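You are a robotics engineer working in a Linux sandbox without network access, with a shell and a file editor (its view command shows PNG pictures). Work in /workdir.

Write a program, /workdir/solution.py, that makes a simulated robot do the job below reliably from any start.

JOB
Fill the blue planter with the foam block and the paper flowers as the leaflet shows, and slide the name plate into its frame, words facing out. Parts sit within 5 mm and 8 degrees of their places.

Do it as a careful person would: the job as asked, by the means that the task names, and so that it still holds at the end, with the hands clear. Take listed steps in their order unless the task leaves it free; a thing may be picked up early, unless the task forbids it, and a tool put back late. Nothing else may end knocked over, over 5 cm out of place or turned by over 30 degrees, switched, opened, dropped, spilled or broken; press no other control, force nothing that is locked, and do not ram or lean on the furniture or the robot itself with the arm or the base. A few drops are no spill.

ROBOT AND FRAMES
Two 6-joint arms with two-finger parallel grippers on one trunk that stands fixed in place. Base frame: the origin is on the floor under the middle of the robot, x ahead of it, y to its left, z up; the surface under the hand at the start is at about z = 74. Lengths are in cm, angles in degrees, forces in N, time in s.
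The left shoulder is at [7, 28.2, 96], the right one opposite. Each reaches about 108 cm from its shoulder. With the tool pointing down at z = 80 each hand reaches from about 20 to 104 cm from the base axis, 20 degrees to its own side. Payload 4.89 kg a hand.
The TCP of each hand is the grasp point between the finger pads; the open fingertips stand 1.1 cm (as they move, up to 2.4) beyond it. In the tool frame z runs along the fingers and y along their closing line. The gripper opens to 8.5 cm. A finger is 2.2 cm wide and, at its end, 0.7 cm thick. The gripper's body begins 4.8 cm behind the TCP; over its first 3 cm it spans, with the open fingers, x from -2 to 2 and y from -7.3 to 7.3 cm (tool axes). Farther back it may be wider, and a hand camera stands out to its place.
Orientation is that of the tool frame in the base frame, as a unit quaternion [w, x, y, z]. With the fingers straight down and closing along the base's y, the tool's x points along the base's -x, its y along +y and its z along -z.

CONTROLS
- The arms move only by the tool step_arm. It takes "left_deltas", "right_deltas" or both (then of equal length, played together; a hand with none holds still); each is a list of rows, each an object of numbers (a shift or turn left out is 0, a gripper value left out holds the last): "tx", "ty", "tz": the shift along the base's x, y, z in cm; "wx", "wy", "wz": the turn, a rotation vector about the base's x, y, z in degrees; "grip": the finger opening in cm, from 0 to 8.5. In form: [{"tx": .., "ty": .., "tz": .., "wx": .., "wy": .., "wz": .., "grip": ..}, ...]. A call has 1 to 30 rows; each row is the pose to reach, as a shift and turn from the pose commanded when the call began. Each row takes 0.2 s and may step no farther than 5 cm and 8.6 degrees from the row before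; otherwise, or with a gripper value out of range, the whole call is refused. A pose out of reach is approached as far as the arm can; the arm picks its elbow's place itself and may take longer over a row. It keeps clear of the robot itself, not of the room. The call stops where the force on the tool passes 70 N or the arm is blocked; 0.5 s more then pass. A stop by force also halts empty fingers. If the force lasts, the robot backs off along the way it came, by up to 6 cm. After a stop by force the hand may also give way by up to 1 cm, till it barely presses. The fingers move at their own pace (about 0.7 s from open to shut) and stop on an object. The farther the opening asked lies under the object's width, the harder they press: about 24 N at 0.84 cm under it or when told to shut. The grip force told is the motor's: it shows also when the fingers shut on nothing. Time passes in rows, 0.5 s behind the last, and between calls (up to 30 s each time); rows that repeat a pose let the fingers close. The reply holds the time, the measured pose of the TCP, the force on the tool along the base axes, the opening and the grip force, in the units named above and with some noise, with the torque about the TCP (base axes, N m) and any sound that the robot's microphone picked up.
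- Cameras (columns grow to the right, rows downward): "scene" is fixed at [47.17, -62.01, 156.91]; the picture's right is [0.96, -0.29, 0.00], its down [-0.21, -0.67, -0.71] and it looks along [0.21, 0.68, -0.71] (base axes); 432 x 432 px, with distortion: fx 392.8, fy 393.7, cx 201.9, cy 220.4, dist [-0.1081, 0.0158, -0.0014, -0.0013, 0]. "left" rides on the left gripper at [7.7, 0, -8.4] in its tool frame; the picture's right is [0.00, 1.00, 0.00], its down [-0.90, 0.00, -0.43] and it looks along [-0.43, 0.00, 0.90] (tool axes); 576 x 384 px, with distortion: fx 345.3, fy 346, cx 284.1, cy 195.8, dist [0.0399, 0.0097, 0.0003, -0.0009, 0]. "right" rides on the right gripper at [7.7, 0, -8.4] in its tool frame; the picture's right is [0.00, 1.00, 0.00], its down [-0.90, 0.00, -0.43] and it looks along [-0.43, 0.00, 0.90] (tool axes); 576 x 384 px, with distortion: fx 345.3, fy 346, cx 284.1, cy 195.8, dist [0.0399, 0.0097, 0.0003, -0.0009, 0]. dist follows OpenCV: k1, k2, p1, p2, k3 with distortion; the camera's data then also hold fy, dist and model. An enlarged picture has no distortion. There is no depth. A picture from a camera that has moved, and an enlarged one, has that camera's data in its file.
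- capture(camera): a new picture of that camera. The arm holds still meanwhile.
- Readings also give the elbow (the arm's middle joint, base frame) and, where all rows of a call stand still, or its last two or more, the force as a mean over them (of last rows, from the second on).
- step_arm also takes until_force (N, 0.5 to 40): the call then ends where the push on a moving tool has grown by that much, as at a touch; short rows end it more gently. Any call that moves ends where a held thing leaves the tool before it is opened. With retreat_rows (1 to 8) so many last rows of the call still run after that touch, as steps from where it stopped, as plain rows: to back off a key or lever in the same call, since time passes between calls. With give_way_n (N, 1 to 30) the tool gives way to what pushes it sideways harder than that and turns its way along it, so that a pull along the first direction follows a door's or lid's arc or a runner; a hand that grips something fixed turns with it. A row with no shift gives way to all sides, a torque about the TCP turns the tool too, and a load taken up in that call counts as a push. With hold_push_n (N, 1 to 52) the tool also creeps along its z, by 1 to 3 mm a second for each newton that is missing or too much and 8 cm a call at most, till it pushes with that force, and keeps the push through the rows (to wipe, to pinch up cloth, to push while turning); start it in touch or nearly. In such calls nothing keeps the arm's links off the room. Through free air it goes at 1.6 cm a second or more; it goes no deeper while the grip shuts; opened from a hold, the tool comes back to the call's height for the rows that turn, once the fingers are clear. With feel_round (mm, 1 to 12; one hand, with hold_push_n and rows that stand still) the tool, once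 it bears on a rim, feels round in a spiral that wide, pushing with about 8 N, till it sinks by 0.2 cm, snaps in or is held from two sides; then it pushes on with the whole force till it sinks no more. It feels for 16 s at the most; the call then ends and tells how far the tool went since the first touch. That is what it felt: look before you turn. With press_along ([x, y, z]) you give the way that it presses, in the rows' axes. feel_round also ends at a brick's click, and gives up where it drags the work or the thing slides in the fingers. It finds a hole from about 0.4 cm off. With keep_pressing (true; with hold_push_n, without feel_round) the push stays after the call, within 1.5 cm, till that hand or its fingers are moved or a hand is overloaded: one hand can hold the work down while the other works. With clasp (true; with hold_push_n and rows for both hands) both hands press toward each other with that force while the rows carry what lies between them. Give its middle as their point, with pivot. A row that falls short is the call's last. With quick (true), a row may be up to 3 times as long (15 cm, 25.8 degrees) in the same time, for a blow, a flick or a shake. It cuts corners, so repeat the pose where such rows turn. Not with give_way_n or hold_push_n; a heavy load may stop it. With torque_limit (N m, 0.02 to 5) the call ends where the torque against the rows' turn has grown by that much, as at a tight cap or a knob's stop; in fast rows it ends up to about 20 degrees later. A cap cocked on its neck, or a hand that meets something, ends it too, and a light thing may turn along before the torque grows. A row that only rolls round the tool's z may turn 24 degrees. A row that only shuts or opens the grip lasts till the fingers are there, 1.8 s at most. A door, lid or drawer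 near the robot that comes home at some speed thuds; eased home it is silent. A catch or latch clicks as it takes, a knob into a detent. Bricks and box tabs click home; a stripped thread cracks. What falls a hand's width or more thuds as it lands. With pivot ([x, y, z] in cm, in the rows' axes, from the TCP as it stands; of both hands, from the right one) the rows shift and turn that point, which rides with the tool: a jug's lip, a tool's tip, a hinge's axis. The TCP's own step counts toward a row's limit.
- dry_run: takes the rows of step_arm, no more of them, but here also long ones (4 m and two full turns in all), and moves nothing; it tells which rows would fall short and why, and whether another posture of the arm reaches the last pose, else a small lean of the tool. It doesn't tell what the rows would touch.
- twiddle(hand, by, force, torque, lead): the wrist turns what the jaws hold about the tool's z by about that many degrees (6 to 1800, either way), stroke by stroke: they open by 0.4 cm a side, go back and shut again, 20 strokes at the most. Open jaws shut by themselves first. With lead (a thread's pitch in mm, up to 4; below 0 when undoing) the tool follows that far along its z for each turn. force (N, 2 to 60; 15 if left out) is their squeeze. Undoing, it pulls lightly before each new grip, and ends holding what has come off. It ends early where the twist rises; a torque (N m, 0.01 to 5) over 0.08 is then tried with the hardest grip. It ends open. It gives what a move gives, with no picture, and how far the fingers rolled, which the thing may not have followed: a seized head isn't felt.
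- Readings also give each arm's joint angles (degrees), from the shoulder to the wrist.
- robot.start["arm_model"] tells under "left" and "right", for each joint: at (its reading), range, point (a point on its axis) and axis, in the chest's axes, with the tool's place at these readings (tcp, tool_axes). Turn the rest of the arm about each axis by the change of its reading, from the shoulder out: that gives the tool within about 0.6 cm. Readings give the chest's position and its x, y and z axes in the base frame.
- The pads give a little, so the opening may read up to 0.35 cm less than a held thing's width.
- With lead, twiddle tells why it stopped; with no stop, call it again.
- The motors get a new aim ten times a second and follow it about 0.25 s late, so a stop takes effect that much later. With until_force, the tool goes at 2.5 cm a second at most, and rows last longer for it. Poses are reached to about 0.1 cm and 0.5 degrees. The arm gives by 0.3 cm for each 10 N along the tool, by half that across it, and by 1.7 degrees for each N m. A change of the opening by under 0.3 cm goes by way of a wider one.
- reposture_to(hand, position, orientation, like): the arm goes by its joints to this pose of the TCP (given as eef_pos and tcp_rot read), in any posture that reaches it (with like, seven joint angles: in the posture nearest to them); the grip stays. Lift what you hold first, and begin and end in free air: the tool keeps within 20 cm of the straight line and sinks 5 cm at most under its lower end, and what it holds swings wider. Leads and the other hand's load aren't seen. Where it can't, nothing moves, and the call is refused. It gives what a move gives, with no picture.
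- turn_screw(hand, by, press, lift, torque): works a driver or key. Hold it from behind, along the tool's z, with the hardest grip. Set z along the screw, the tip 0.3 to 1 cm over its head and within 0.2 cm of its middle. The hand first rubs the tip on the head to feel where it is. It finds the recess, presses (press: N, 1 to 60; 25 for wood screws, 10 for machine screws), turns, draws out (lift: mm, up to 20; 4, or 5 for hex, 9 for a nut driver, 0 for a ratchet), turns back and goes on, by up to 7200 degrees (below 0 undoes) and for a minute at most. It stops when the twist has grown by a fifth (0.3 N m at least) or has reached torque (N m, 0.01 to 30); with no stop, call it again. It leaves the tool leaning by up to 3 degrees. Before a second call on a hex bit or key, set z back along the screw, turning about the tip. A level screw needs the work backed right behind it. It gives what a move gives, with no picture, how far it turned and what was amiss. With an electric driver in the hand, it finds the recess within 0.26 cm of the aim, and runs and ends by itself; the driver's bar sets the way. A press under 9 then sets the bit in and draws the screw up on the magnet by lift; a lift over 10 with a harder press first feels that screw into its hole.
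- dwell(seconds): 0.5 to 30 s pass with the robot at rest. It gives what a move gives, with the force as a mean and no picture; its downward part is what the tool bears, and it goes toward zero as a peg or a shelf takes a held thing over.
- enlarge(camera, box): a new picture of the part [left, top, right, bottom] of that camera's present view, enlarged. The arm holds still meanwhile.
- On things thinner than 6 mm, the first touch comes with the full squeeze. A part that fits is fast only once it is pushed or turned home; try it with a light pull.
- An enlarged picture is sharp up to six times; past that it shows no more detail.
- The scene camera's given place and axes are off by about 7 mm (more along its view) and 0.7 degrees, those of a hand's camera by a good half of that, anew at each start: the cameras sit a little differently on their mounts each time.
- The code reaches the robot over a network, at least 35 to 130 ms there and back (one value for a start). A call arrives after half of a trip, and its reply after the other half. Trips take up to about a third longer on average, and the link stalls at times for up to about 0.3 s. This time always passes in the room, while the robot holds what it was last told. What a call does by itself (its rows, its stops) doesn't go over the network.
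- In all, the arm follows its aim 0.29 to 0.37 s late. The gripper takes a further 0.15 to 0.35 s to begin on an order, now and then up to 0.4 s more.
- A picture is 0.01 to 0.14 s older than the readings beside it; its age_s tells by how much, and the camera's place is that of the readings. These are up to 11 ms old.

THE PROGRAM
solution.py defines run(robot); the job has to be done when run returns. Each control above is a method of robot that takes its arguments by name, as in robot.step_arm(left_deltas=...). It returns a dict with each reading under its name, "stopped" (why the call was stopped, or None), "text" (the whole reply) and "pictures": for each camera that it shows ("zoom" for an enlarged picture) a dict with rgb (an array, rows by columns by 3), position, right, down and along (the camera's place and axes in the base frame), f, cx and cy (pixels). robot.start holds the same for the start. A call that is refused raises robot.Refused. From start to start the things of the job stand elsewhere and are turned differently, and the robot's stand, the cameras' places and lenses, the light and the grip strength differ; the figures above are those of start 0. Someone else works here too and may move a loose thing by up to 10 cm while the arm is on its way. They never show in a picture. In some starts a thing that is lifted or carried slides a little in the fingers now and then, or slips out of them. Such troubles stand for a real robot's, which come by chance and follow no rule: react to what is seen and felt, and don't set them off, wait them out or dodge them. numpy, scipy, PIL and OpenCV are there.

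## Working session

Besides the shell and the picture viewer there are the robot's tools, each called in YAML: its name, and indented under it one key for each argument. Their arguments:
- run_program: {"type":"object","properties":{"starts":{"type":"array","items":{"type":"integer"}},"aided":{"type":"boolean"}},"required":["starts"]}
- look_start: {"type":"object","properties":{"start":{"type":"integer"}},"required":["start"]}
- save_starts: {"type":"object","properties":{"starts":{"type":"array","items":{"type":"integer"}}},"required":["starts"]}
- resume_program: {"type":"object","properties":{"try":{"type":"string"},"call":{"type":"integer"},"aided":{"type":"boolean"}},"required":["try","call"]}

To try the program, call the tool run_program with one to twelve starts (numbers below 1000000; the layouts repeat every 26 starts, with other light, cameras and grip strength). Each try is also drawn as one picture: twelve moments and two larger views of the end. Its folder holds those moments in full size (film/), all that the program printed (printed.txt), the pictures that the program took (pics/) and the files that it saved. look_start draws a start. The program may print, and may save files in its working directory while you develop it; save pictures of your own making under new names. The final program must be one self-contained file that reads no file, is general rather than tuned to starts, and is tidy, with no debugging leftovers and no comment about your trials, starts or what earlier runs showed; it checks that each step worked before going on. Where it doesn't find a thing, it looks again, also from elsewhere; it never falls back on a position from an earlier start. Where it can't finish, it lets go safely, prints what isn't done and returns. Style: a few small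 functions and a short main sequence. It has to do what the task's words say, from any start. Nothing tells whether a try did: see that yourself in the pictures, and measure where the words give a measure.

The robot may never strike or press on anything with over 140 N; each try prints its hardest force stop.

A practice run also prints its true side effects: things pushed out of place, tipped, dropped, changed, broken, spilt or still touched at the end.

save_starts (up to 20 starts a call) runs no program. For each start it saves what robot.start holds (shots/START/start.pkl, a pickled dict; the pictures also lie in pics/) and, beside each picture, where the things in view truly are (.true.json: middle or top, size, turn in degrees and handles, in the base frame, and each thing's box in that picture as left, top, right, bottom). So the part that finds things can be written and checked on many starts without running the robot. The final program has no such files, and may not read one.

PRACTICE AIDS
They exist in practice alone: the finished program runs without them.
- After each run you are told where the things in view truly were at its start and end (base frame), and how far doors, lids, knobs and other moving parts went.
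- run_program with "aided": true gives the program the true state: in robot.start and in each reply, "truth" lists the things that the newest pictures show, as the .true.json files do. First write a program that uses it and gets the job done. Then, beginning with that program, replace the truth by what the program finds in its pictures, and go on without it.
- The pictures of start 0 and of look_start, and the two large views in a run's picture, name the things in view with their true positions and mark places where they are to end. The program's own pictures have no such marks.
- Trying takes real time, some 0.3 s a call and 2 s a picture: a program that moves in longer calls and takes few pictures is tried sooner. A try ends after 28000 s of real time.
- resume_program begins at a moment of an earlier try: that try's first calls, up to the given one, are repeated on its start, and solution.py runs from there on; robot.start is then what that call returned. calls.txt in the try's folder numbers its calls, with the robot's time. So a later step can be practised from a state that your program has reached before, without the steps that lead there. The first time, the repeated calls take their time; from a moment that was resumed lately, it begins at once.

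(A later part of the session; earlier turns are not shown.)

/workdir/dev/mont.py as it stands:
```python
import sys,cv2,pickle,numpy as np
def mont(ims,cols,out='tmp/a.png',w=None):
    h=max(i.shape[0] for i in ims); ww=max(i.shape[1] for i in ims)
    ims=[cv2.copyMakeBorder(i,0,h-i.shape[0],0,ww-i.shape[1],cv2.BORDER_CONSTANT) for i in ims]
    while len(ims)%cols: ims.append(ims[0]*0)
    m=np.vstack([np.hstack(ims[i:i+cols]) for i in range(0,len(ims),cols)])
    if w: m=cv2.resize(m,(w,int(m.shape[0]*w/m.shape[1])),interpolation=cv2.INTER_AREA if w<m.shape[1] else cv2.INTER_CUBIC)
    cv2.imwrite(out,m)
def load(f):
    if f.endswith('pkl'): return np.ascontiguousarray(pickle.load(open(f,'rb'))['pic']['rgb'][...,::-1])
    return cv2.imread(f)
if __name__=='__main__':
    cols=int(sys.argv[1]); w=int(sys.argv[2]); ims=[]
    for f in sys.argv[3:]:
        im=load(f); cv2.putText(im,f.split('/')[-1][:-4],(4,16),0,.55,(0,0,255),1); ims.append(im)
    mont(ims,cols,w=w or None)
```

View /workdir/tmp/a.png

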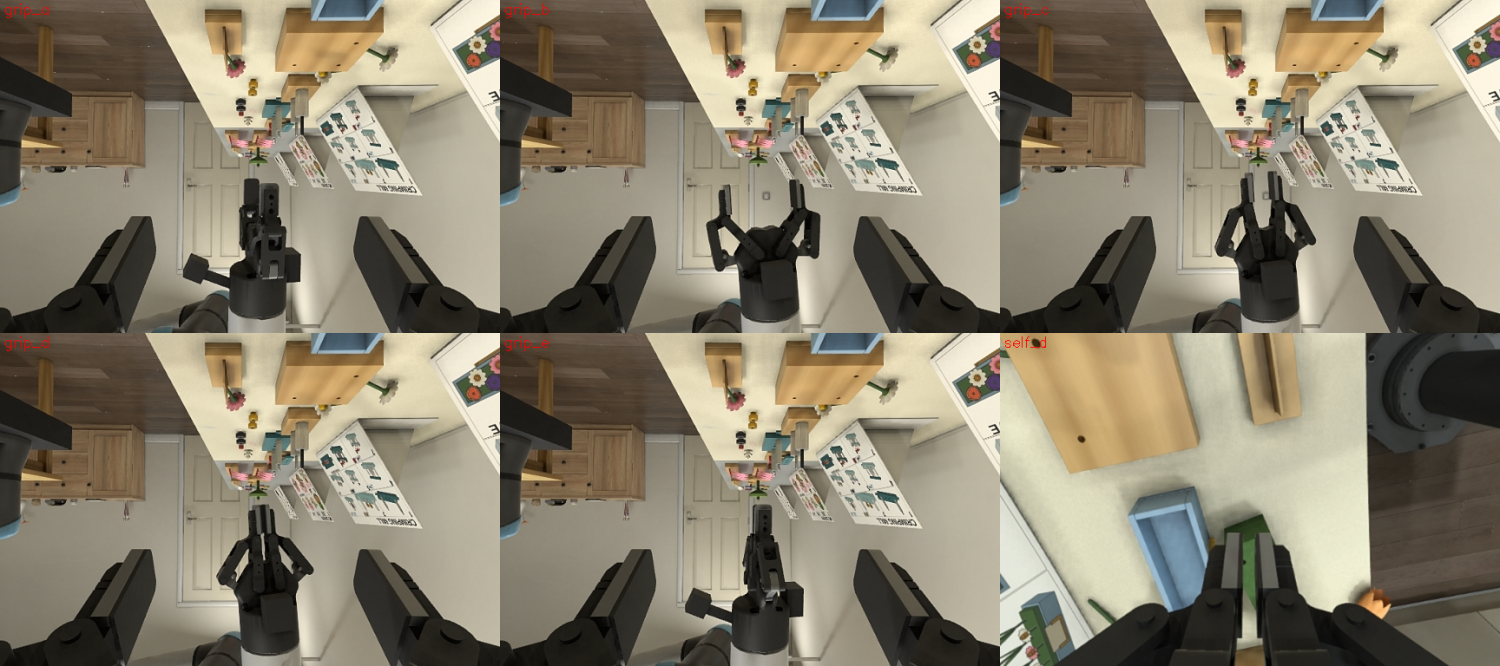

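```bash
cd /workdir; grep -vE '^(left|right)_|^chest|^time|joints allow' runs/005_start0/printed.txt | sed -n 20,30p | cut -c1-300; cat > dev/cal0.py <<'E'
import pickle,cv2,numpy as np
from scipy.optimize import least_squares
from scipy.spatial.transform import Rotation as Rot
def K(p): return np.array([[p['f'],0,p['cx']],[0,p.get('fy',p['f']),p['cy']],[0,0,1.]])
def proj(p,P,d=np.zeros(6)):
    R=np.array([p['right'],p['down'],p['along']]); c=(P-p['position'])@R.T
    c=(c-d[:3])@Rot.from_rotvec(d[3:]).as_matrix()
    return cv2.projectPoints(c,np.zeros(3),np.zeros(3),K(p),np.array(p.get('dist',np.zeros(5)),float))[0][:,0]
H=np.array([[-7.8,1.15],[-2.6,1.15],[2.6,1.15],[7.8,1.15],[-5.2,-1.15],[0,-1.15],[5.2,-1.15]])
a=np.radians(-80); P0=np.c_[H@np.array([[np.cos(a),np.sin(a)],[-np.sin(a),np.cos(a)]])+[63.9,8.3],np.full(7,79.2)]
obs=[]
for h in('right','left'):
  for z in ('cal','calz'):
    for k in range(9):
        d=pickle.load(open(f'runs/005_start0/{z}_{h}_{k}.pkl','rb')); p=d['pic']
        g=p['rgb'][...,1].astype(float); uv=proj(p,P0); s=p['f']/np.linalg.norm(P0.mean(0)-p['position'])
        for i,(u,v) in enumerate(uv):
            r=int(1.1*s); u,v=int(u),int(v)
            if u<r or v<r or u>575-r or v>383-r: continue
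            w=g[v-r:v+r+1,u-r:u+r+1]; m=np.median(w)
            n,l,st,c=cv2.connectedComponentsWithStats((w<.55*m).astype('u1'))
            for j in range(1,n):
                if .5<st[j,4]/(np.pi*(.35*s)**2)<1.4 and st[j,0]>0 and st[j,1]>0 and st[j,0]+st[j,2]<2*r+1 and st[j,1]+st[j,3]<2*r+1:
                    wt=np.clip((.8*m-w)/(.45*m),0,1)*cv2.dilate((l==j).astype('u1'),np.ones((5,5)))
                    yy,xx=np.mgrid[:2*r+1,:2*r+1]
                    obs.append((h,z,k,i,p,np.array([(wt*xx).sum(),(wt*yy).sum()])/wt.sum()+[u-r,v-r],s,2*np.sqrt(wt.sum()/np.pi)/s))
        if z=='cal':
            st=d['state'];q=st[h+'_tcp_rot'];R=Rot.from_quat([*q[1:],q[0]]).as_matrix()
            print(h,k,np.round((p['position']-st[h+'_eef_pos'])@R,3),np.round(p['along']@R,4),np.round(p['right']@R,4))
def res(x):
    P=x[:21].reshape(7,3); off=x[33:35]
    return np.concatenate([(proj(p,P[i:i+1],x[21:27] if h=='right' else x[27:33])[0]+off-uv)/s for h,z,k,i,p,uv,s,_ in obs])
r=least_squares(res,np.r_[P0.ravel(),np.zeros(14)],loss='soft_l1',f_scale=.03)
np.set_printoptions(precision=3,suppress=True,linewidth=150)
P=r.x[:21].reshape(7,3);print(P,'\n',r.x[21:27],r.x[27:33],r.x[33:]); print('rms',np.sqrt(np.mean(r.fun**2)),len(obs))
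print((P-[63.9,8.3,79.2])[:,:2]@np.array([[np.cos(a),np.sin(a)],[-np.sin(a),np.cos(a)]]).T)
f=r.fun.reshape(-1,2)
for h in('right','left'):
    for k in range(9):
        print(h,k,*[f[[j for j,o in enumerate(obs) if o[:3]==(h,z,k)]].mean(0) for z in('cal','calz')],np.median([o[7] for o in obs if o[0]==h and o[2]==k]).round(2))
E
python3 dev/cal0.py
```

```text
right 225 64 [-0.07  0.03  0.08] [ 0.03  0.02 -0.23]
right 270 64 [-0.12  0.02 -0.12] [ 0.31  0.16 -0.16]
right 180 45 [-0.04  0.06  0.07] [-0.15 -0.08  0.21]
right 120 85 [0.03 0.03 0.1 ] [-0.07 -0.12  0.04]
short right [ 64.51009143   9.35670935 103.50217121] [ 64.53   8.73 101.85] 32.6, 66.0, 0.0, 2.1, 48.7, 95.3, -14.6]
right hand out of reach, approached as far as the arm can: row 14 (row 14: joint 3 at its end (1 is at the shoulder); short by 0.6 cm and 4.0 degrees)
right 240 85 [-0.02 -0.65 -1.62] [  0.35  -0.26 -11.92]
short right [ 55. -35. 105.] [ 54.81 -35.42 103.45] ht_wrist_force: [-0.5, -0.1, 0.8]
short left [66.98696839  8.3        93.35937974] [67.24  8.44 93.23] 0.036]
left 180 89 [ 0.25  0.13 -0.12] [-0.25 -0.13 -0.06]
left 180 60 [ 0.03  0.07 -0.05] [0.23 0.03 0.01]
right 0 [ 7.666  0.053 -8.502] [-0.4304 -0.0016  0.9027] [-0.001   1.      0.0013]
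right 1 [ 7.68   0.022 -8.505] [-4.305e-01  1.000e-04  9.026e-01] [-5.e-04  1.e+00 -4.e-04]
right 2 [ 7.724  0.032 -8.505] [-4.295e-01  4.000e-04  9.030e-01] [-2.e-04  1.e+00 -5.e-04]
right 3 [ 7.730e+00 -8.000e-03 -8.505e+00] [-4.303e-01  4.000e-04  9.027e-01] [ 5.e-04  1.e+00 -2.e-04]
right 4 [ 7.668  0.024 -8.459] [-4.312e-01  1.000e-04  9.023e-01] [7.e-04 1.e+00 1.e-04]
right 5 [ 7.661 -0.018 -8.499] [-4.300e-01  7.000e-04  9.028e-01] [ 1.2e-03  1.0e+00 -2.0e-04]
right 6 [ 7.689  0.052 -8.489] [-4.311e-01  3.000e-04  9.023e-01] [ 2.e-04  1.e+00 -1.e-04]
right 7 [ 7.741e+00 -8.000e-03 -8.496e+00] [-4.309e-01  7.000e-04  9.024e-01] [ 1.600e-03  9.999e-01 -1.000e-04]
right 8 [ 7.656  0.03  -8.499] [-4.303e-01 -8.000e-04  9.027e-01] [-5.e-04  1.e+00  6.e-04]
left 0 [ 7.677  0.049 -8.39 ] [-4.306e-01  4.000e-04  9.026e-01] [-1.2e-03  1.0e+00 -9.0e-04]
left 1 [ 7.718  0.092 -8.407] [-4.312e-01 -7.000e-04  9.022e-01] [-6.e-04  1.e+00  5.e-04]
left 2 [ 7.746  0.05  -8.419] [-4.312e-01  3.000e-04  9.023e-01] [3.e-04 1.e+00 0.e+00]
left 3 [ 7.721  0.022 -8.415] [-4.299e-01 -3.000e-04  9.029e-01] [3.e-04 1.e+00 5.e-04]
left 4 [ 7.627  0.047 -8.414] [-4.318e-01 -9.000e-04  9.019e-01] [4.0e-04 1.0e+00 1.3e-03]
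left 5 [ 7.637e+00  7.000e-03 -8.406e+00] [-4.313e-01 -9.000e-04  9.022e-01] [3.0e-04 1.0e+00 1.2e-03]
left 6 [ 7.684  0.042 -8.412] [-4.298e-01 -9.000e-04  9.029e-01] [-6.e-04  1.e+00  7.e-04]
left 7 [ 7.702  0.025 -8.398] [-4.295e-01  9.000e-04  9.030e-01] [ 1.2e-03  1.0e+00 -4.0e-04]
left 8 [ 7.614  0.033 -8.448] [-4.299e-01 -3.000e-04  9.028e-01] [1.0000e-03 1.0001e+00 8.0000e-04]
[[63.696 16.563 79.154]
 [64.687 11.248 79.165]
 [65.681  5.938 79.175]
 [66.673  0.627 79.169]
 [61.634 13.427 79.161]
 [62.626  8.113 79.168]
 [63.62   2.803 79.17 ]] 
 [-0.11   0.19  -0.205  0.006  0.    -0.006] [-0.514  0.209 -0.811  0.001  0.01  -0.007] [-0.378 -0.305]
rms 0.011883536337639201 238
[[-8.173  1.234]
 [-2.767  1.287]
 [ 2.636  1.344]
 [ 8.038  1.398]
 [-5.442 -1.341]
 [-0.037 -1.287]
 [ 5.365 -1.231]]
right 0 [0.012 0.   ] [0.014 0.001] 0.65
right 1 [ 0.012 -0.011] [ 0.012 -0.013] 0.6
right 2 [-0.01   0.001] [-0.013 -0.004] 0.62
right 3 [ 0.002 -0.018] [ 0.004 -0.016] 0.61
right 4 [-0.012  0.008] [-0.01   0.008] 0.61
right 5 [-0.011  0.01 ] [-0.012  0.011] 0.62
right 6 [-0.008 -0.008] [-0.006 -0.011] 0.54
right 7 [0.004 0.01 ] [0.003 0.008] 0.66
right 8 [0.007 0.004] [0.009 0.009] 0.64
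left 0 [-0.001  0.013] [-0.002  0.013] 0.65
left 1 [-0.01   0.003] [-0.012  0.006] 0.6
left 2 [-0.003  0.01 ] [-0.004  0.011] 0.63
left 3 [0.002 0.006] [0.001 0.003] 0.6
left 4 [ 0.003 -0.033] [ 0.001 -0.034] 0.62
left 5 [ 0.014 -0.   ] [ 0.016 -0.002] 0.62
left 6 [0.006 0.024] [0.01  0.024] 0.56
left 7 [-0.005 -0.014] [-0.005 -0.014] 0.65
left 8 [-0.003 -0.012] [-0.004 -0.013] 0.65
```

```bash
cd /workdir; cat > dev/rect.py <<'E'
import pickle,cv2,numpy as np,sys
sys.path.insert(0,'dev')
from scipy.spatial.transform import Rotation as Rot
from mont import mont
CAL={'right':np.array([-0.11,0.19,-0.205,0.006,0.,-0.006]),'left':np.array([-0.514,0.209,-0.811,0.001,0.01,-0.007])}
def K(p): return np.array([[p['f'],0,p['cx']],[0,p.get('fy',p['f']),p['cy']],[0,0,1.]])
def proj(p,P,d):
    R=np.array([p['right'],p['down'],p['along']]); c=(P-p['position'])@R.T
    c=(c-d[:3])@Rot.from_rotvec(d[3:]).as_matrix()
    return cv2.projectPoints(c,np.zeros(3),np.zeros(3),K(p),np.array(p.get('dist',np.zeros(5)),float))[0][:,0]-.35
def rect(f,o,a,b,ra,rb,s):
    d=pickle.load(open(f,'rb')); p=d['pic']
    A,B=np.meshgrid(np.arange(ra[0],ra[1],1/s),np.arange(rb[0],rb[1],1/s))
    P=np.array(o)+A[...,None]*np.array(a)+B[...,None]*np.array(b)
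    uv=proj(p,P.reshape(-1,3),CAL[d['cam']]).reshape(*A.shape,2).astype('f4')
    im=cv2.remap(np.ascontiguousarray(p['rgb'][...,::-1]),uv[...,0],uv[...,1],cv2.INTER_CUBIC)
    for x in np.arange(np.ceil(ra[0]),ra[1]):
        u=int(round((x-ra[0])*s)); im[:,u]=im[:,u]*.6+np.array([100,0,0]); cv2.putText(im,f'{x:.0f}',(u+2,12),0,.4,(255,0,0))
    for y in np.arange(np.ceil(rb[0]),rb[1]):
        v=int(round((y-rb[0])*s)); im[v]=im[v]*.6+np.array([100,0,0]); cv2.putText(im,f'{y:.0f}',(2,v-2),0,.4,(255,0,0))
    return im
def ax(yaw,tilt):
    a,t=np.radians([yaw-90,tilt]); return np.array([np.cos(a)*np.sin(t),np.sin(a)*np.sin(t),np.cos(t)]),np.array([-np.sin(a),np.cos(a),0])
if __name__=='__main__':
    R='runs/004_start0/'
    ims=[rect(R+'tulip_top.pkl',[54.2,20.6,75.2],*ax(-33,84),(-10,10),(-2.5,2.5),70),
    rect(R+'daisy_top.pkl',[60,-27,75.2],*ax(25,73),(-5,5),(-2.5,2.5),100),
    rect(R+'frame_top.pkl',[73.4,3.5,78.6],[0,1,0],[1,0,0],(-7,7),(-4.5,-1.5),100),
    rect(R+'planter_top.pkl',[73.4,3.5,78.6],[0,1,0],[1,0,0],(-12.5,12.5),(-4.5,4.5),50)]
    w=max(i.shape[1] for i in ims)
    cv2.imwrite('tmp/a.png',np.vstack([cv2.copyMakeBorder(i,0,4,0,w-i.shape[1],0) for i in ims]))
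E
python3 dev/rect.py
```

```text
(no output)
```

View /workdir/tmp/a.png

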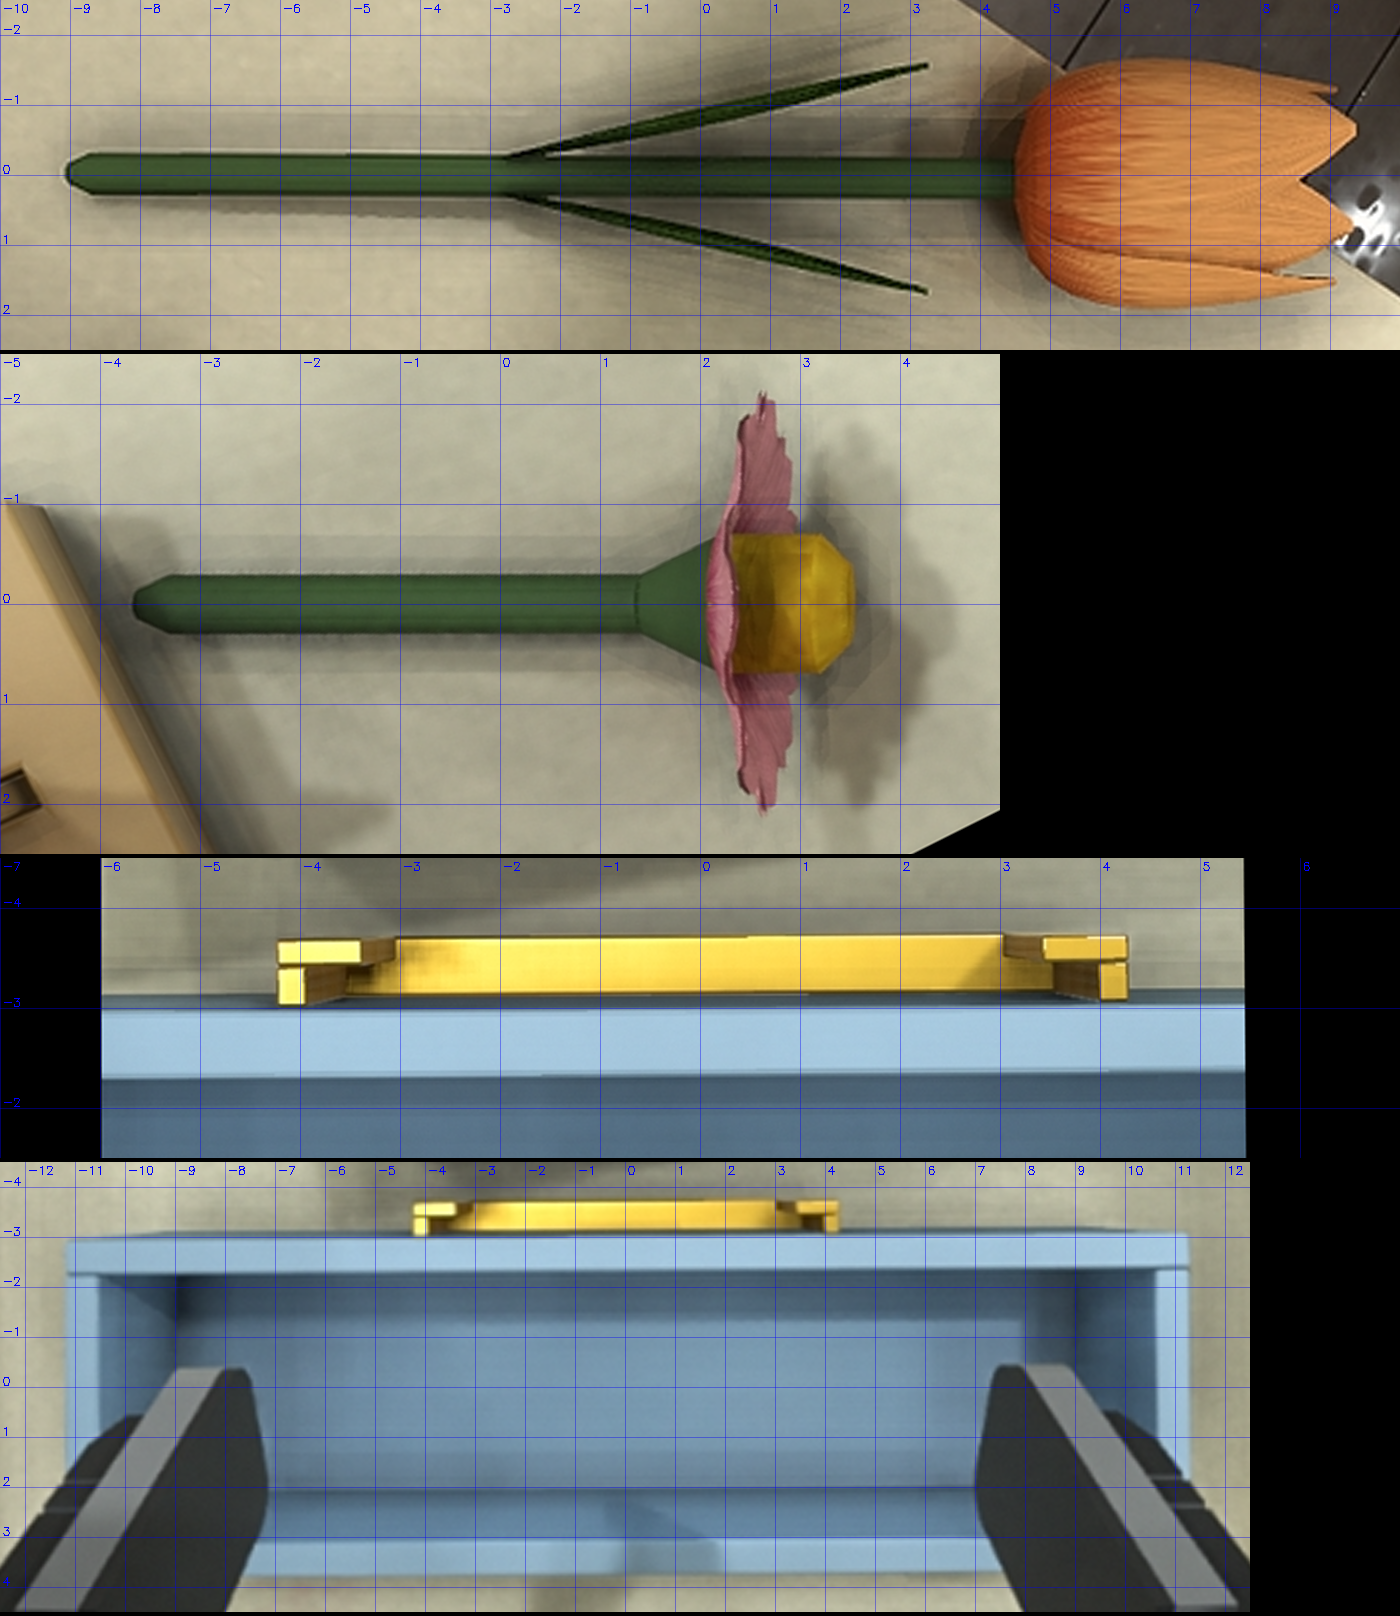

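```bash
cd /workdir; cat > dev/base2.py <<'E'
import numpy as np, cv2, pickle
from scipy.spatial.transform import Rotation as Rot
np.set_printoptions(precision=2,suppress=True,linewidth=160)
def unit(v):
    v=np.asarray(v,float); return v/np.linalg.norm(v)
def frame(z,x):
    z=unit(z); x=unit(np.asarray(x,float)-np.dot(x,z)*z); return np.column_stack([x,np.cross(z,x),z])
def rot(axis,deg): return Rot.from_rotvec(unit(axis)*np.radians(deg)).as_matrix()
UP=np.array([0,0,1.])
DOWN=frame([0,0,-1],[-1,0,0])
def ax(yaw,tilt):
    a,t=np.radians([yaw-90,tilt]); return np.array([np.cos(a)*np.sin(t),np.sin(a)*np.sin(t),np.cos(t)])
class Rig:
    def __init__(s,robot):
        s.robot=robot; s.r=robot.start
    def pose(s,h):
        q=s.r[h+'_tcp_rot']; return np.array(s.r[h+'_eef_pos']),Rot.from_quat([*q[1:],q[0]]).as_matrix()
    def notes(s):
        return [l for l in s.r['text'].split('\n') if not l.startswith(('left_','right_','chest','time')) and 'joints allow' not in l]
    def go(s,h,p=None,R=None,grip=None,step=3.,turn=7.,rest=1,say=False,**kw):
        p0,R0=s.pose(h); p=p0 if p is None else np.array(p,float); R=R0 if R is None else R
        w=Rot.from_matrix(R@R0.T).as_rotvec(degrees=True); d=p-p0
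        n=int(min(30-rest,max(1,np.ceil(np.linalg.norm(d)/step),np.ceil(np.linalg.norm(w)/turn))))
        rows=[]
        for k in list(range(1,n+1))+[n]*rest:
            row=dict(zip(['tx','ty','tz','wx','wy','wz'],map(float,np.r_[d,w]*k/n)))
            if grip is not None: row['grip']=grip
            rows.append(row)
        s.r=s.robot.step_arm(**{h+'_deltas':rows},**kw)
        q,Q=s.pose(h)
        if say or s.notes() or s.r['stopped']: print(s.r['time'],h,'at',q,'err',q-p,Rot.from_matrix(Q@R.T).as_rotvec(degrees=True),'F',s.r[h+'_wrist_force'],'gap',s.r[h+'_finger_gap'],s.r[h+'_grip_force'],s.r['stopped'],s.notes())
    def grip(s,h,w):
        s.r=s.robot.step_arm(**{h+'_deltas':[{'grip':w}]})
        print(s.r['time'],h,'grip',w,'->',s.r[h+'_finger_gap'],s.r[h+'_grip_force'],'F',s.r[h+'_wrist_force'],s.notes())
    def aim(s,h,target,dist,az,el):
        a,e=np.radians([az,el]); back=np.array([np.cos(a)*np.cos(e),np.sin(a)*np.cos(e),np.sin(e)])
        R=rot([0,0,1],az-180)@rot([0,1,0],-(90-el-25.5))@DOWN
        s.go(h,np.array(target)+back*dist-R@[7.7,0,-8.4],R,rest=2)
    def shot(s,cam,name,box=None):
        r=s.robot.capture(camera=cam) if box is None else s.robot.enlarge(camera=cam,box=[int(b) for b in box])
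        pic=r['pictures'][cam if box is None else 'zoom']
        pickle.dump(dict(pic=pic,state={k:v for k,v in s.r.items() if k!='pictures'},truth=r.get('truth'),cam=cam),open(f'{name}.pkl','wb'))
        return r
    def zoom(s,cam,name,k=2.):
        return s.shot(cam,name,[284-288/k,196-192/k,284+288/k,196+192/k])
    def tell(s,cam,name,word):
        r=s.shot(cam,name)
        for t in r.get('truth',[]):
            if word in t['name']: print('   true',t['name'],t['centre'],t['yaw'],t['tilt'])
E
cat > dev/p3.py <<'E'
def run(robot):
    g=Rig(robot)
    for p in ([60,25,95],[70,20,90]):
        for i in range(3): g.go('left',p,DOWN,say=True)
        for i in range(3): g.go('left',np.array(p)-[0,0,i+1],DOWN,say=True)
        for i in range(3): g.go('left',np.array(p)-[.05*(i+1),-.05*(i+1),3],DOWN,say=True)
    c=np.array([54.2,20.6,75.2]); a=ax(-33,84); hx=unit(a*[1,1,0]); R=frame(-UP,hx)
    g.aim('right',c,30,240,40)
    for name,s,w in (('leaf',1.5,5),('low',-5,3),('head',6.7,6)):
        p=c+a*s; p[2]=76.8
        g.go('left',p+UP*6,R,grip=w); g.go('left',p,R,step=1,until_force=8,say=True)
        g.grip('left',0); g.zoom('right','t_'+name,2); g.go('left',p+UP*2,R,say=True); g.tell('right','tl_'+name,'orange'); g.go('left',p,R,step=.5,until_force=5,say=True); g.grip('left',w)
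        g.go('left',p+UP*6,R); g.tell('right','tr_'+name,'orange')
    g.go('left',[60,20,100],DOWN,grip=0.0); g.go('left',[56,-3,82]if 0 else [62,32,82],DOWN)
    g.go('left',[62,32,75],DOWN,step=.5,until_force=4,say=True); g.go('left',[62,32,80],DOWN,grip=5.2);g.go('left',[62,32,75],DOWN,step=.5,until_force=4,say=True)
    g.go('left',[62,32,80],DOWN,grip=3.);g.go('left',[62,32,75],DOWN,step=.5,until_force=4,say=True)
    g.go('left',[60,35,100],DOWN,grip=8.5)
    # daisy by the knob
    c=np.array([60,-27,75.2]); a=ax(25,73); side=unit(np.cross(UP,a)); z=-rot(side,-40)@a; R=frame(z,-a)
    knob=c+a*2.9; p=knob-z*1.5
    g.go('right',[55,-30,95],DOWN); g.go('right',p-z*8,frame(z,-a),grip=3); print(z,R[:,0]); g.aim('left',[60,-27,78],32,90,45)
    g.go('right',p,R,step=1,until_force=6,say=True); g.zoom('left','d_a',4); g.grip('right',0); g.zoom('left','d_b',4); g.tell('right','d_c','pink')
    g.go('right',p+UP*6,R,say=True);g.tell('left','d_d','pink')
    g.go('left',[55,35,100],DOWN)
    R2=frame([np.sin(.7),0,-np.cos(.7)],-UP); g.go('right',[63.6,2.8,92],rot(UP,100)@R2); g.go('right',[63.62,2.8,89],R2); g.aim('left',[63.6,2.8,84],26,90,35); g.tell('left','d_e','pink'); g.zoom('left','d_f',2.5); g.shot('right','d_g')
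    g.go('right',[58,-8,79],R2,step=.5,until_force=5,say=True); g.grip('right',3); g.go('right',[56,-8,95],DOWN)
    g.go('left',[55,35,100],DOWN)
    # planter
    R=rot(UP,90)@DOWN; p=np.array([73.75,3.5,79])
    g.go('right',p+UP*8,R,grip=8.5); g.go('right',p,R,step=1,until_force=8,say=True); g.grip('right',0); g.go('right',p+UP*9,R,say=True); g.r=robot.dwell(seconds=1); print(g.r['right_mean force'])
    g.go('right',p+UP*9,DOWN); R=rot(UP,-90)@DOWN; g.go('right',p+UP*9,R); g.go('right',p-UP*.3,R,step=1,until_force=8,say=True); g.grip('right',8.5); g.go('right',p+UP*15,R); g.tell('right','pl','planter')
E
cat dev/base2.py dev/p3.py > solution.py
```

```text
(no output)
```

run_program:
  starts: [0]
  aided: true

```text
start 0: the program ran to its end; ended at 158 s after 89 calls; force stops 1, the hardest at 81 N; side effects: none; picture: runs/006_start0/film.png
truly, at the start (base frame, cm): blue planter middle [73.4, 3.5, 76.3], turned -90.0 degrees; dry foam block middle [63.9, 8.3, 76.6], turned -80.0 degrees; red crepe tulip middle [80.5, 35.8, 75.2], turned 11.0 degrees; yellow crepe tulip middle [84.9, 13.1, 75.2], turned -157.0 degrees; purple crepe tulip middle [86.7, 22.8, 75.2], turned -166.0 degrees; orange crepe tulip middle [54.2, 20.6, 75.2], turned -33.0 degrees; white crepe daisy middle [80.3, -32.9, 75.2], turned -125.0 degrees; pink crepe daisy middle [60.0, -27.0, 75.2], turned 25.0 degrees; white crepe daisy middle [85.5, -24.7, 75.2], turned 73.0 degrees; name plate middle [59.8, -18.5, 76.9], turned -90.0 degrees; slotted block middle [59.8, -18.5, 74.9], turned -90.0 degrees; stem block middle [74.8, -20.0, 75.7], turned -90.0 degrees; stem block middle [70.8, 27.0, 76.2], turned -90.0 degrees; brass bush middle [64.8,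 -41.0, 74.9], turned -90.0 degrees; black shafted roller middle [75.8, -40.5, 80.8], turned -90.0 degrees; brass bush middle [64.8, -47.0, 74.9], turned -90.0 degrees
truly, at the end (base frame, cm): blue planter middle [74.1, 3.4, 76.3], turned 90.0 degrees; dry foam block middle [63.9, 8.3, 76.6], turned -80.0 degrees; red crepe tulip middle [80.5, 35.8, 75.2], turned 11.0 degrees; yellow crepe tulip middle [84.9, 13.1, 75.2], turned -157.0 degrees; purple crepe tulip middle [86.7, 22.8, 75.2], turned -166.0 degrees; orange crepe tulip middle [54.0, 20.4, 75.2], turned -34.0 degrees; white crepe daisy middle [80.3, -32.9, 75.2], turned -125.0 degrees; pink crepe daisy middle [59.5, -26.9, 75.2], turned 25.0 degrees; white crepe daisy middle [85.5, -24.7, 75.2], turned 73.0 degrees; name plate middle [59.8, -18.5, 76.9], turned -90.0 degrees; leaflet middle [99.7, 3.5, 87.3], turned -90.0 degrees; stem block middle [70.8, 27.0, 76.2], turned -90.0 degrees; stem block middle [74.8, -20.0, 75.7], turned -90.0 degrees; slotted block middle [59.8, -18.5, 74.9], turned -90.0 degrees
18.7 None ['stops so far: 1, the hardest at 81 N']
115.4 left at [63.63 12.92 95.04] err [ 0.03 -0.34 -0.35] [0.27 0.3  0.17] F [-0.1, 0.3, 0.2] gap 8.52 0.1 None ['stops so far: 1, the hardest at 81 N']
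   true pink crepe daisy [59.5, -26.9, 75.2] 25.0 73
123.0 right at [58.14 -8.08 78.89] err [ 0.14 -0.08 -0.11] [-0.29  0.38  0.14] F [0.3, 0.6, 0.0] gap 0.0 18.9 None ['stops so far: 1, the hardest at 81 N']
124.5 right grip 3 -> 2.98 0.0 F [0.7, 0.0, -0.2] ['stops so far: 1, the hardest at 81 N']
126.7 right at [55.91 -8.   95.24] err [-0.09  0.    0.24] [ 0.   -0.23 -0.11] F [0.5, -0.2, -1.4] gap 2.98 0.0 None ['stops so far: 1, the hardest at 81 N']
130.4 left at [54.98 35.26 99.81] err [-0.02  0.26 -0.19] [-0.23  0.   -0.23] F [-0.6, 0.5, 0.8] gap 8.52 0.1 None ['stops so far: 1, the hardest at 81 N']
133.9 right at [73.94  3.52 86.77] err [ 0.19  0.02 -0.23] [ 0.24  0.24 -0.08] F [-0.4, 0.8, -0.2] gap 8.53 0.1 None ['stops so far: 1, the hardest at 81 N']
137.9 right at [73.59  3.33 79.09] err [-0.16 -0.17  0.09] [-0.   -0.32 -0.16] F [0.1, -0.5, 0.6] gap 8.53 0.0 None ['stops so far: 1, the hardest at 81 N']
140.0 right grip 0 -> 6.77 23.8 F [-0.2, 0.5, 0.4] ['stops so far: 1, the hardest at 81 N']
141.5 right at [73.58  3.47 87.92] err [-0.17 -0.03 -0.08] [-0.49  0.16  0.16] F [-0.3, -0.3, -3.5] gap 6.77 23.8 None ['stops so far: 1, the hardest at 81 N']
[0.05, 0.21, -2.42]
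146.8 right at [73.83  3.68 87.96] err [ 0.08  0.18 -0.04] [ 0.   -0.23  0.  ] F [-0.5, -1.2, -1.8] gap 6.77 24.0 None ['stops so far: 1, the hardest at 81 N']
150.2 right at [73.87  3.51 88.05] err [0.12 0.01 0.05] [-0.24  0.08  0.16] F [0.0, -0.1, -2.7] gap 6.77 23.9 None ['stops so far: 1, the hardest at 81 N']
154.8 right at [73.69  3.56 79.18] err [-0.06  0.06  0.48] [ 0.32  0.   -0.32] F [-0.1, -0.6, -1.6] gap 6.77 23.4 stopped in row 11 (right hand): the force on the tool changed by as much as was asked; the commanded pose now lies on the row's line, as far along as the tool got ['stops so far: 1, the hardest at 81 N', "stopped in row 11 (right hand): the force on the tool changed by as much as was asked; the commanded pose now lies on the row's line, as far along as the tool got"]
156.1 right grip 8.5 -> 8.5 0.0 F [-0.2, -0.2, -0.1] ['stops so far: 1, the hardest at 81 N']
158.0 right at [73.83  3.74 93.98] err [ 0.08  0.24 -0.02] [-0.16 -0.    0.16] F [0.0, 0.2, 1.0] gap 8.5 0.0 None ['stops so far: 1, the hardest at 81 N']
   true blue planter [74.1, 3.4, 76.3] 90.0 0
```

```bash
cd /workdir; sed -e "s/\['stops so far[^]]*\]//; s/None \[\]//; s/the commanded pose now lies.*//; s/(left hand): the force on the tool changed by as much as was asked//" runs/006_start0/printed.txt | head -75 | cut -c1-260; python3 dev/mont.py 3 1400 runs/006_start0/{t_leaf,t_low,t_head,d_a,d_b,d_c}.pkl
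```

```text
2.5 left at [59.88 24.96 95.14] err [-0.12 -0.04  0.14] [0. 0. 0.] F [-0.7, -0.2, -0.1] gap 8.51 0.0 
3.6 left at [60.05 25.02 94.92] err [ 0.05  0.02 -0.08] [0. 0. 0.] F [-0.2, 0.5, -0.2] gap 8.51 0.0 
4.7 left at [60.05 25.02 94.92] err [ 0.05  0.02 -0.08] [0. 0. 0.] F [0.3, -0.5, 0.3] gap 8.51 0.0 
5.7 left at [59.94 25.06 94.12] err [-0.06  0.06  0.12] [0. 0. 0.] F [-0.3, 0.1, -0.2] gap 8.51 0.1 
6.8 left at [59.91 24.94 92.96] err [-0.09 -0.06 -0.04] [0. 0. 0.] F [0.0, 0.8, -0.2] gap 8.51 0.0 
7.9 left at [60.08 25.02 92.05] err [0.08 0.02 0.05] [0. 0. 0.] F [0.2, 0.4, -0.3] gap 8.51 0.1 
9.0 left at [59.89 25.1  91.97] err [-0.06  0.05 -0.03] [0. 0. 0.] F [-0.1, 1.1, 0.0] gap 8.51 0.1 
10.1 left at [59.88 25.1  91.96] err [-0.02  0.   -0.04] [0. 0. 0.] F [-0.3, -0.4, 0.0] gap 8.51 0.0 
11.2 left at [59.98 25.06 91.94] err [ 0.13 -0.09 -0.06] [0. 0. 0.] F [-0.6, -0.4, 0.3] gap 8.51 0.0 
12.9 left at [70.19 20.09 89.87] err [ 0.19  0.09 -0.13] [0. 0. 0.] F [-0.1, 0.3, 0.7] gap 8.51 0.1 
14.0 left at [69.92 19.93 90.05] err [-0.08 -0.07  0.05] [0. 0. 0.] F [0.4, -0.9, 0.0] gap 8.51 0.0 
15.1 left at [69.98 20.05 90.09] err [-0.02  0.05  0.09] [0. 0. 0.] F [0.2, 0.6, 1.2] gap 8.51 0.2 
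16.2 left at [69.9  19.8  89.03] err [-0.1  -0.2   0.03] [0. 0. 0.] F [1.3, 0.4, 0.0] gap 8.51 0.1 
17.3 left at [69.99 20.12 87.91] err [-0.01  0.12 -0.09] [0. 0. 0.] F [-0.9, 0.3, 0.0] gap 8.51 0.0 
18.4 left at [70.09 19.96 87.05] err [ 0.09 -0.04  0.05] [0. 0. 0.] F [-0.3, -0.1, 0.3] gap 8.51 0.1 
19.5 left at [69.89 20.04 86.97] err [-0.06 -0.01 -0.03] [0. 0. 0.] F [0.1, 0.8, -0.4] gap 8.51 0.1 
20.6 left at [69.84 20.15 87.06] err [-0.06  0.05  0.06] [0. 0. 0.] F [-1.1, -0.8, -0.2] gap 8.51 0.1 
21.6 left at [69.94 20.12 86.93] err [ 0.09 -0.03 -0.07] [0. 0. 0.] F [0.3, 0.2, -0.4] gap 8.51 0.0 
31.2 left at [53.65 19.39 76.86] err [0.26 0.04 0.06] [-0.31  0.09  0.23] F [1.0, 0.4, 0.2] gap 5.04 0.1 
32.7 left grip 0 -> 2.9 23.5 F [-0.2, -0.1, -0.7] []
33.9 left at [53.43 19.32 78.79] err [ 0.04 -0.03 -0.01] [0.1  0.05 0.23] F [0.6, 0.1, -0.5] gap 2.9 23.9 
   true orange crepe tulip [54.2, 20.3, 77.1] -35.0 85
35.8 left at [53.3  19.36 76.84] err [-0.09  0.01  0.04] [ 0.1   0.05 -0.28] F [-0.1, -0.5, -0.2] gap 2.9 24.4 stopped in row 5 ; 
37.1 left grip 5 -> 4.97 0.1 F [0.1, 0.1, -0.3] []
   true orange crepe tulip [54.3, 20.2, 75.2] -36.0 84
43.3 left at [56.76 24.82 76.59] err [-0.15  0.05 -0.21] [-0.05  0.1   0.23] F [0.0, 0.6, -0.4] gap 2.97 0.1 
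44.8 left grip 0 -> 0.56 22.5 F [0.4, -0.6, 1.0] []
46.0 left at [56.97 24.68 78.9 ] err [ 0.06 -0.09  0.1 ] [ 0.01 -0.26 -0.18] F [-0.2, 0.4, -0.6] gap 0.56 22.6 
   true orange crepe tulip [54.1, 20.3, 77.5] -35.0 84
48.0 left at [56.86 24.72 76.8 ] err [-0.05 -0.05  0.  ] [ 0.01 -0.26 -0.18] F [-0.4, 0.5, 0.8] gap 0.56 22.9 
49.5 left grip 3 -> 3.0 0.0 F [0.6, 0.3, 1.2] []
   true orange crepe tulip [54.0, 20.4, 75.2] -34.0 84
54.8 left at [50.49 15.11 79.58] err [-0.08  0.1   2.78] [ 0.16 -0.3  -0.13] F [-0.2, 0.2, -0.1] gap 6.0 0.1 None ['left hand out of reach, approached as far as the arm can: row 4 (row 4: the arm would meet the other arm; short by 0.7 cm and 0.0 degrees)']
56.5 left grip 0 -> 0.0 14.3 F [-1.5, 0.1, 10.8] []
57.7 left at [50.79 14.89 79.97] err [ 0.22 -0.12  1.17] [-0.34 -0.58 -0.13] F [-2.9, -0.4, 35.4] gap 0.0 14.5 
   true orange crepe tulip [54.2, 20.3, 75.2] -35.0 84
58.9 left at [50.93 14.94 80.04] err [ 0.36 -0.07  3.24] [-0.16  0.05  0.13] F [-0.4, -0.7, 3.4] gap 0.0 20.0 stopped in row 2 ; 
60.6 left grip 6 -> 6.04 0.0 F [-0.1, 0.0, -0.7] []
   true orange crepe tulip [54.0, 20.4, 75.2] -34.0 84
63.4 left at [53.89 16.78 87.89] err [ -6.11  -3.22 -12.11] [ 7.48 -7.01 37.03] F [-0.4, -0.4, -1.1] gap 0.01 18.8 stopped in row 6 (right hand): the force on the tool passed its limit at 81 N (the readings are from after the stop) (hand on the other arm); the
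65.7 left at [61.76 32.06 81.65] err [-0.24  0.06 -0.35] [-1.03  1.95 -0.34] F [-0.1, 0.2, -0.7] gap 0.01 18.1 None 
69.0 left at [62.21 31.92 76.38] err [ 0.21 -0.08  1.38] [-0.11  0.23 -0.46] F [-1.2, -0.3, 1.1] gap 0.01 18.6 stopped in row 14 ; 
70.3 left at [62.06 31.96 80.08] err [ 0.06 -0.04  0.08] [ 0.34 -0.23  0.23] F [0.1, 0.0, 0.3] gap 5.24 0.0 None 
73.1 left at [61.9  31.96 76.03] err [-0.1  -0.04  1.03] [0.   0.   0.23] F [0.3, -0.9, -0.2] gap 5.24 0.3 stopped in row 11 ; 
74.4 left at [62.06 31.92 79.97] err [ 0.06 -0.08 -0.03] [ 0.   -0.11 -0.34] F [0.8, 0.7, -0.4] gap 3.03 0.1 None 
76.9 left at [61.91 32.18 76.32] err [-0.09  0.18  1.32] [0.   0.   0.23] F [-0.1, -0.8, 0.3] gap 3.03 0.1 stopped in row 10 ; 
79.4 left at [ 60.06  35.27 100.1 ] err [0.06 0.27 0.1 ] [0.11 0.23 0.23] F [-1.2, 0.2, -0.7] gap 8.52 0.1 None 
83.1 right at [ 55.06 -30.16  94.96] err [ 0.06 -0.16 -0.04] [ 0.11 -0.34  0.11] F [0.8, 0.0, -0.3] gap 8.52 0.0 None 
86.2 right at [ 63.26 -34.13  84.03] err [-0.1   0.07  0.01] [0.29 0.3  0.12] F [-0.2, 0.3, -0.9] gap 3.01 0.1 None 
[-0.23  0.49 -0.84] [-0.35  0.76  0.54]
90.7 left at [ 59.92 -14.77  95.44] err [-0.08 -0.34  0.16] [-0.2   0.29 -0.21] F [-0.4, -0.2, 0.0] gap 8.52 0.1 None 
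94.2 right at [ 61.94 -30.91  78.6 ] err [ 0.42 -0.66  1.29] [0.17 0.33 0.21] F [0.3, 0.7, 0.8] gap 3.01 0.1 stopped in row 8 (right hand): the force on the tool changed by as much as was asked; 
95.8 right grip 0 -> 0.0 18.8 F [-0.7, 0.3, 0.0] 
   true pink crepe daisy [59.5, -26.9, 75.2] 25.0 73
97.3 right at [ 61.62 -30.38  83.28] err [ 0.1  -0.13 -0.03] [ 0.03 -0.33 -0.32] F [-0.1, 0.1, 0.5] gap 0.0 19.0 None 
   true pink crepe daisy [59.5, -26.9, 75.2] 25.0 73
101.7 left at [ 55.01  35.18 100.31] err [0.01 0.18 0.31] [ 0.11 -0.11  0.11] F [0.3, -0.7, -0.5] gap 8.52 0.0 None 
107.6 right at [63.53  2.86 92.22] err [-0.07  0.06  0.22] [ 0.23  0.02 -0.07] F [1.0, 0.8, 0.7] gap 0.0 19.5 None 
111.5 right at [63.43  2.93 88.9 ] err [-0.19  0.13 -0.1 ] [ 0.11 -0.24  0.04] F [-0.3, 0.4, -0.1] gap 0.0 18.7 None 
115.4 left at [63.63 12.92 95.04] err [ 0.03 -0.34 -0.35] [0.27 0.3  0.17] F [-0.1, 0.3, 0.2] gap 8.52 0.1 None 
   true pink crepe daisy [59.5, -26.9, 75.2] 25.0 73
123.0 right at [58.14 -8.08 78.89] err [ 0.14 -0.08 -0.11] [-0.29  0.38  0.14] F [0.3, 0.6, 0.0] gap 0.0 18.9 None 
124.5 right grip 3 -> 2.98 0.0 F [0.7, 0.0, -0.2] 
126.7 right at [55.91 -8.   95.24] err [-0.09  0.    0.24] [ 0.   -0.23 -0.11] F [0.5, -0.2, -1.4] gap 2.98 0.0 None 
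130.4 left at [54.98 35.26 99.81] err [-0.02  0.26 -0.19] [-0.23  0.   -0.23] F [-0.6, 0.5, 0.8] gap 8.52 0.1 None 
133.9 right at [73.94  3.52 86.77] err [ 0.19  0.02 -0.23] [ 0.24  0.24 -0.08] F [-0.4, 0.8, -0.2] gap 8.53 0.1 None 
137.9 right at [73.59  3.33 79.09] err [-0.16 -0.17  0.09] [-0.   -0.32 -0.16] F [0.1, -0.5, 0.6] gap 8.53 0.0 None 
140.0 right grip 0 -> 6.77 23.8 F [-0.2, 0.5, 0.4] 
141.5 right at [73.58  3.47 87.92] err [-0.17 -0.03 -0.08] [-0.49  0.16  0.16] F [-0.3, -0.3, -3.5] gap 6.77 23.8 None 
[0.05, 0.21, -2.42]
146.8 right at [73.83  3.68 87.96] err [ 0.08  0.18 -0.04] [ 0.   -0.23  0.  ] F [-0.5, -1.2, -1.8] gap 6.77 24.0 None 
150.2 right at [73.87  3.51 88.05] err [0.12 0.01 0.05] [-0.24  0.08  0.16] F [0.0, -0.1, -2.7] gap 6.77 23.9 None 
154.8 right at [73.69  3.56 79.18] err [-0.06  0.06  0.48] [ 0.32  0.   -0.32] F [-0.1, -0.6, -1.6] gap 6.77 23.4 stopped in row 11 (right hand): the force on the tool changed by as much as was asked; 
156.1 right grip 8.5 -> 8.5 0.0 F [-0.2, -0.2, -0.1] 
158.0 right at [73.83  3.74 93.98] err [ 0.08  0.24 -0.02] [-0.16 -0.    0.16] F [0.0, 0.2, 1.0] gap 8.5 0.0 None 
```

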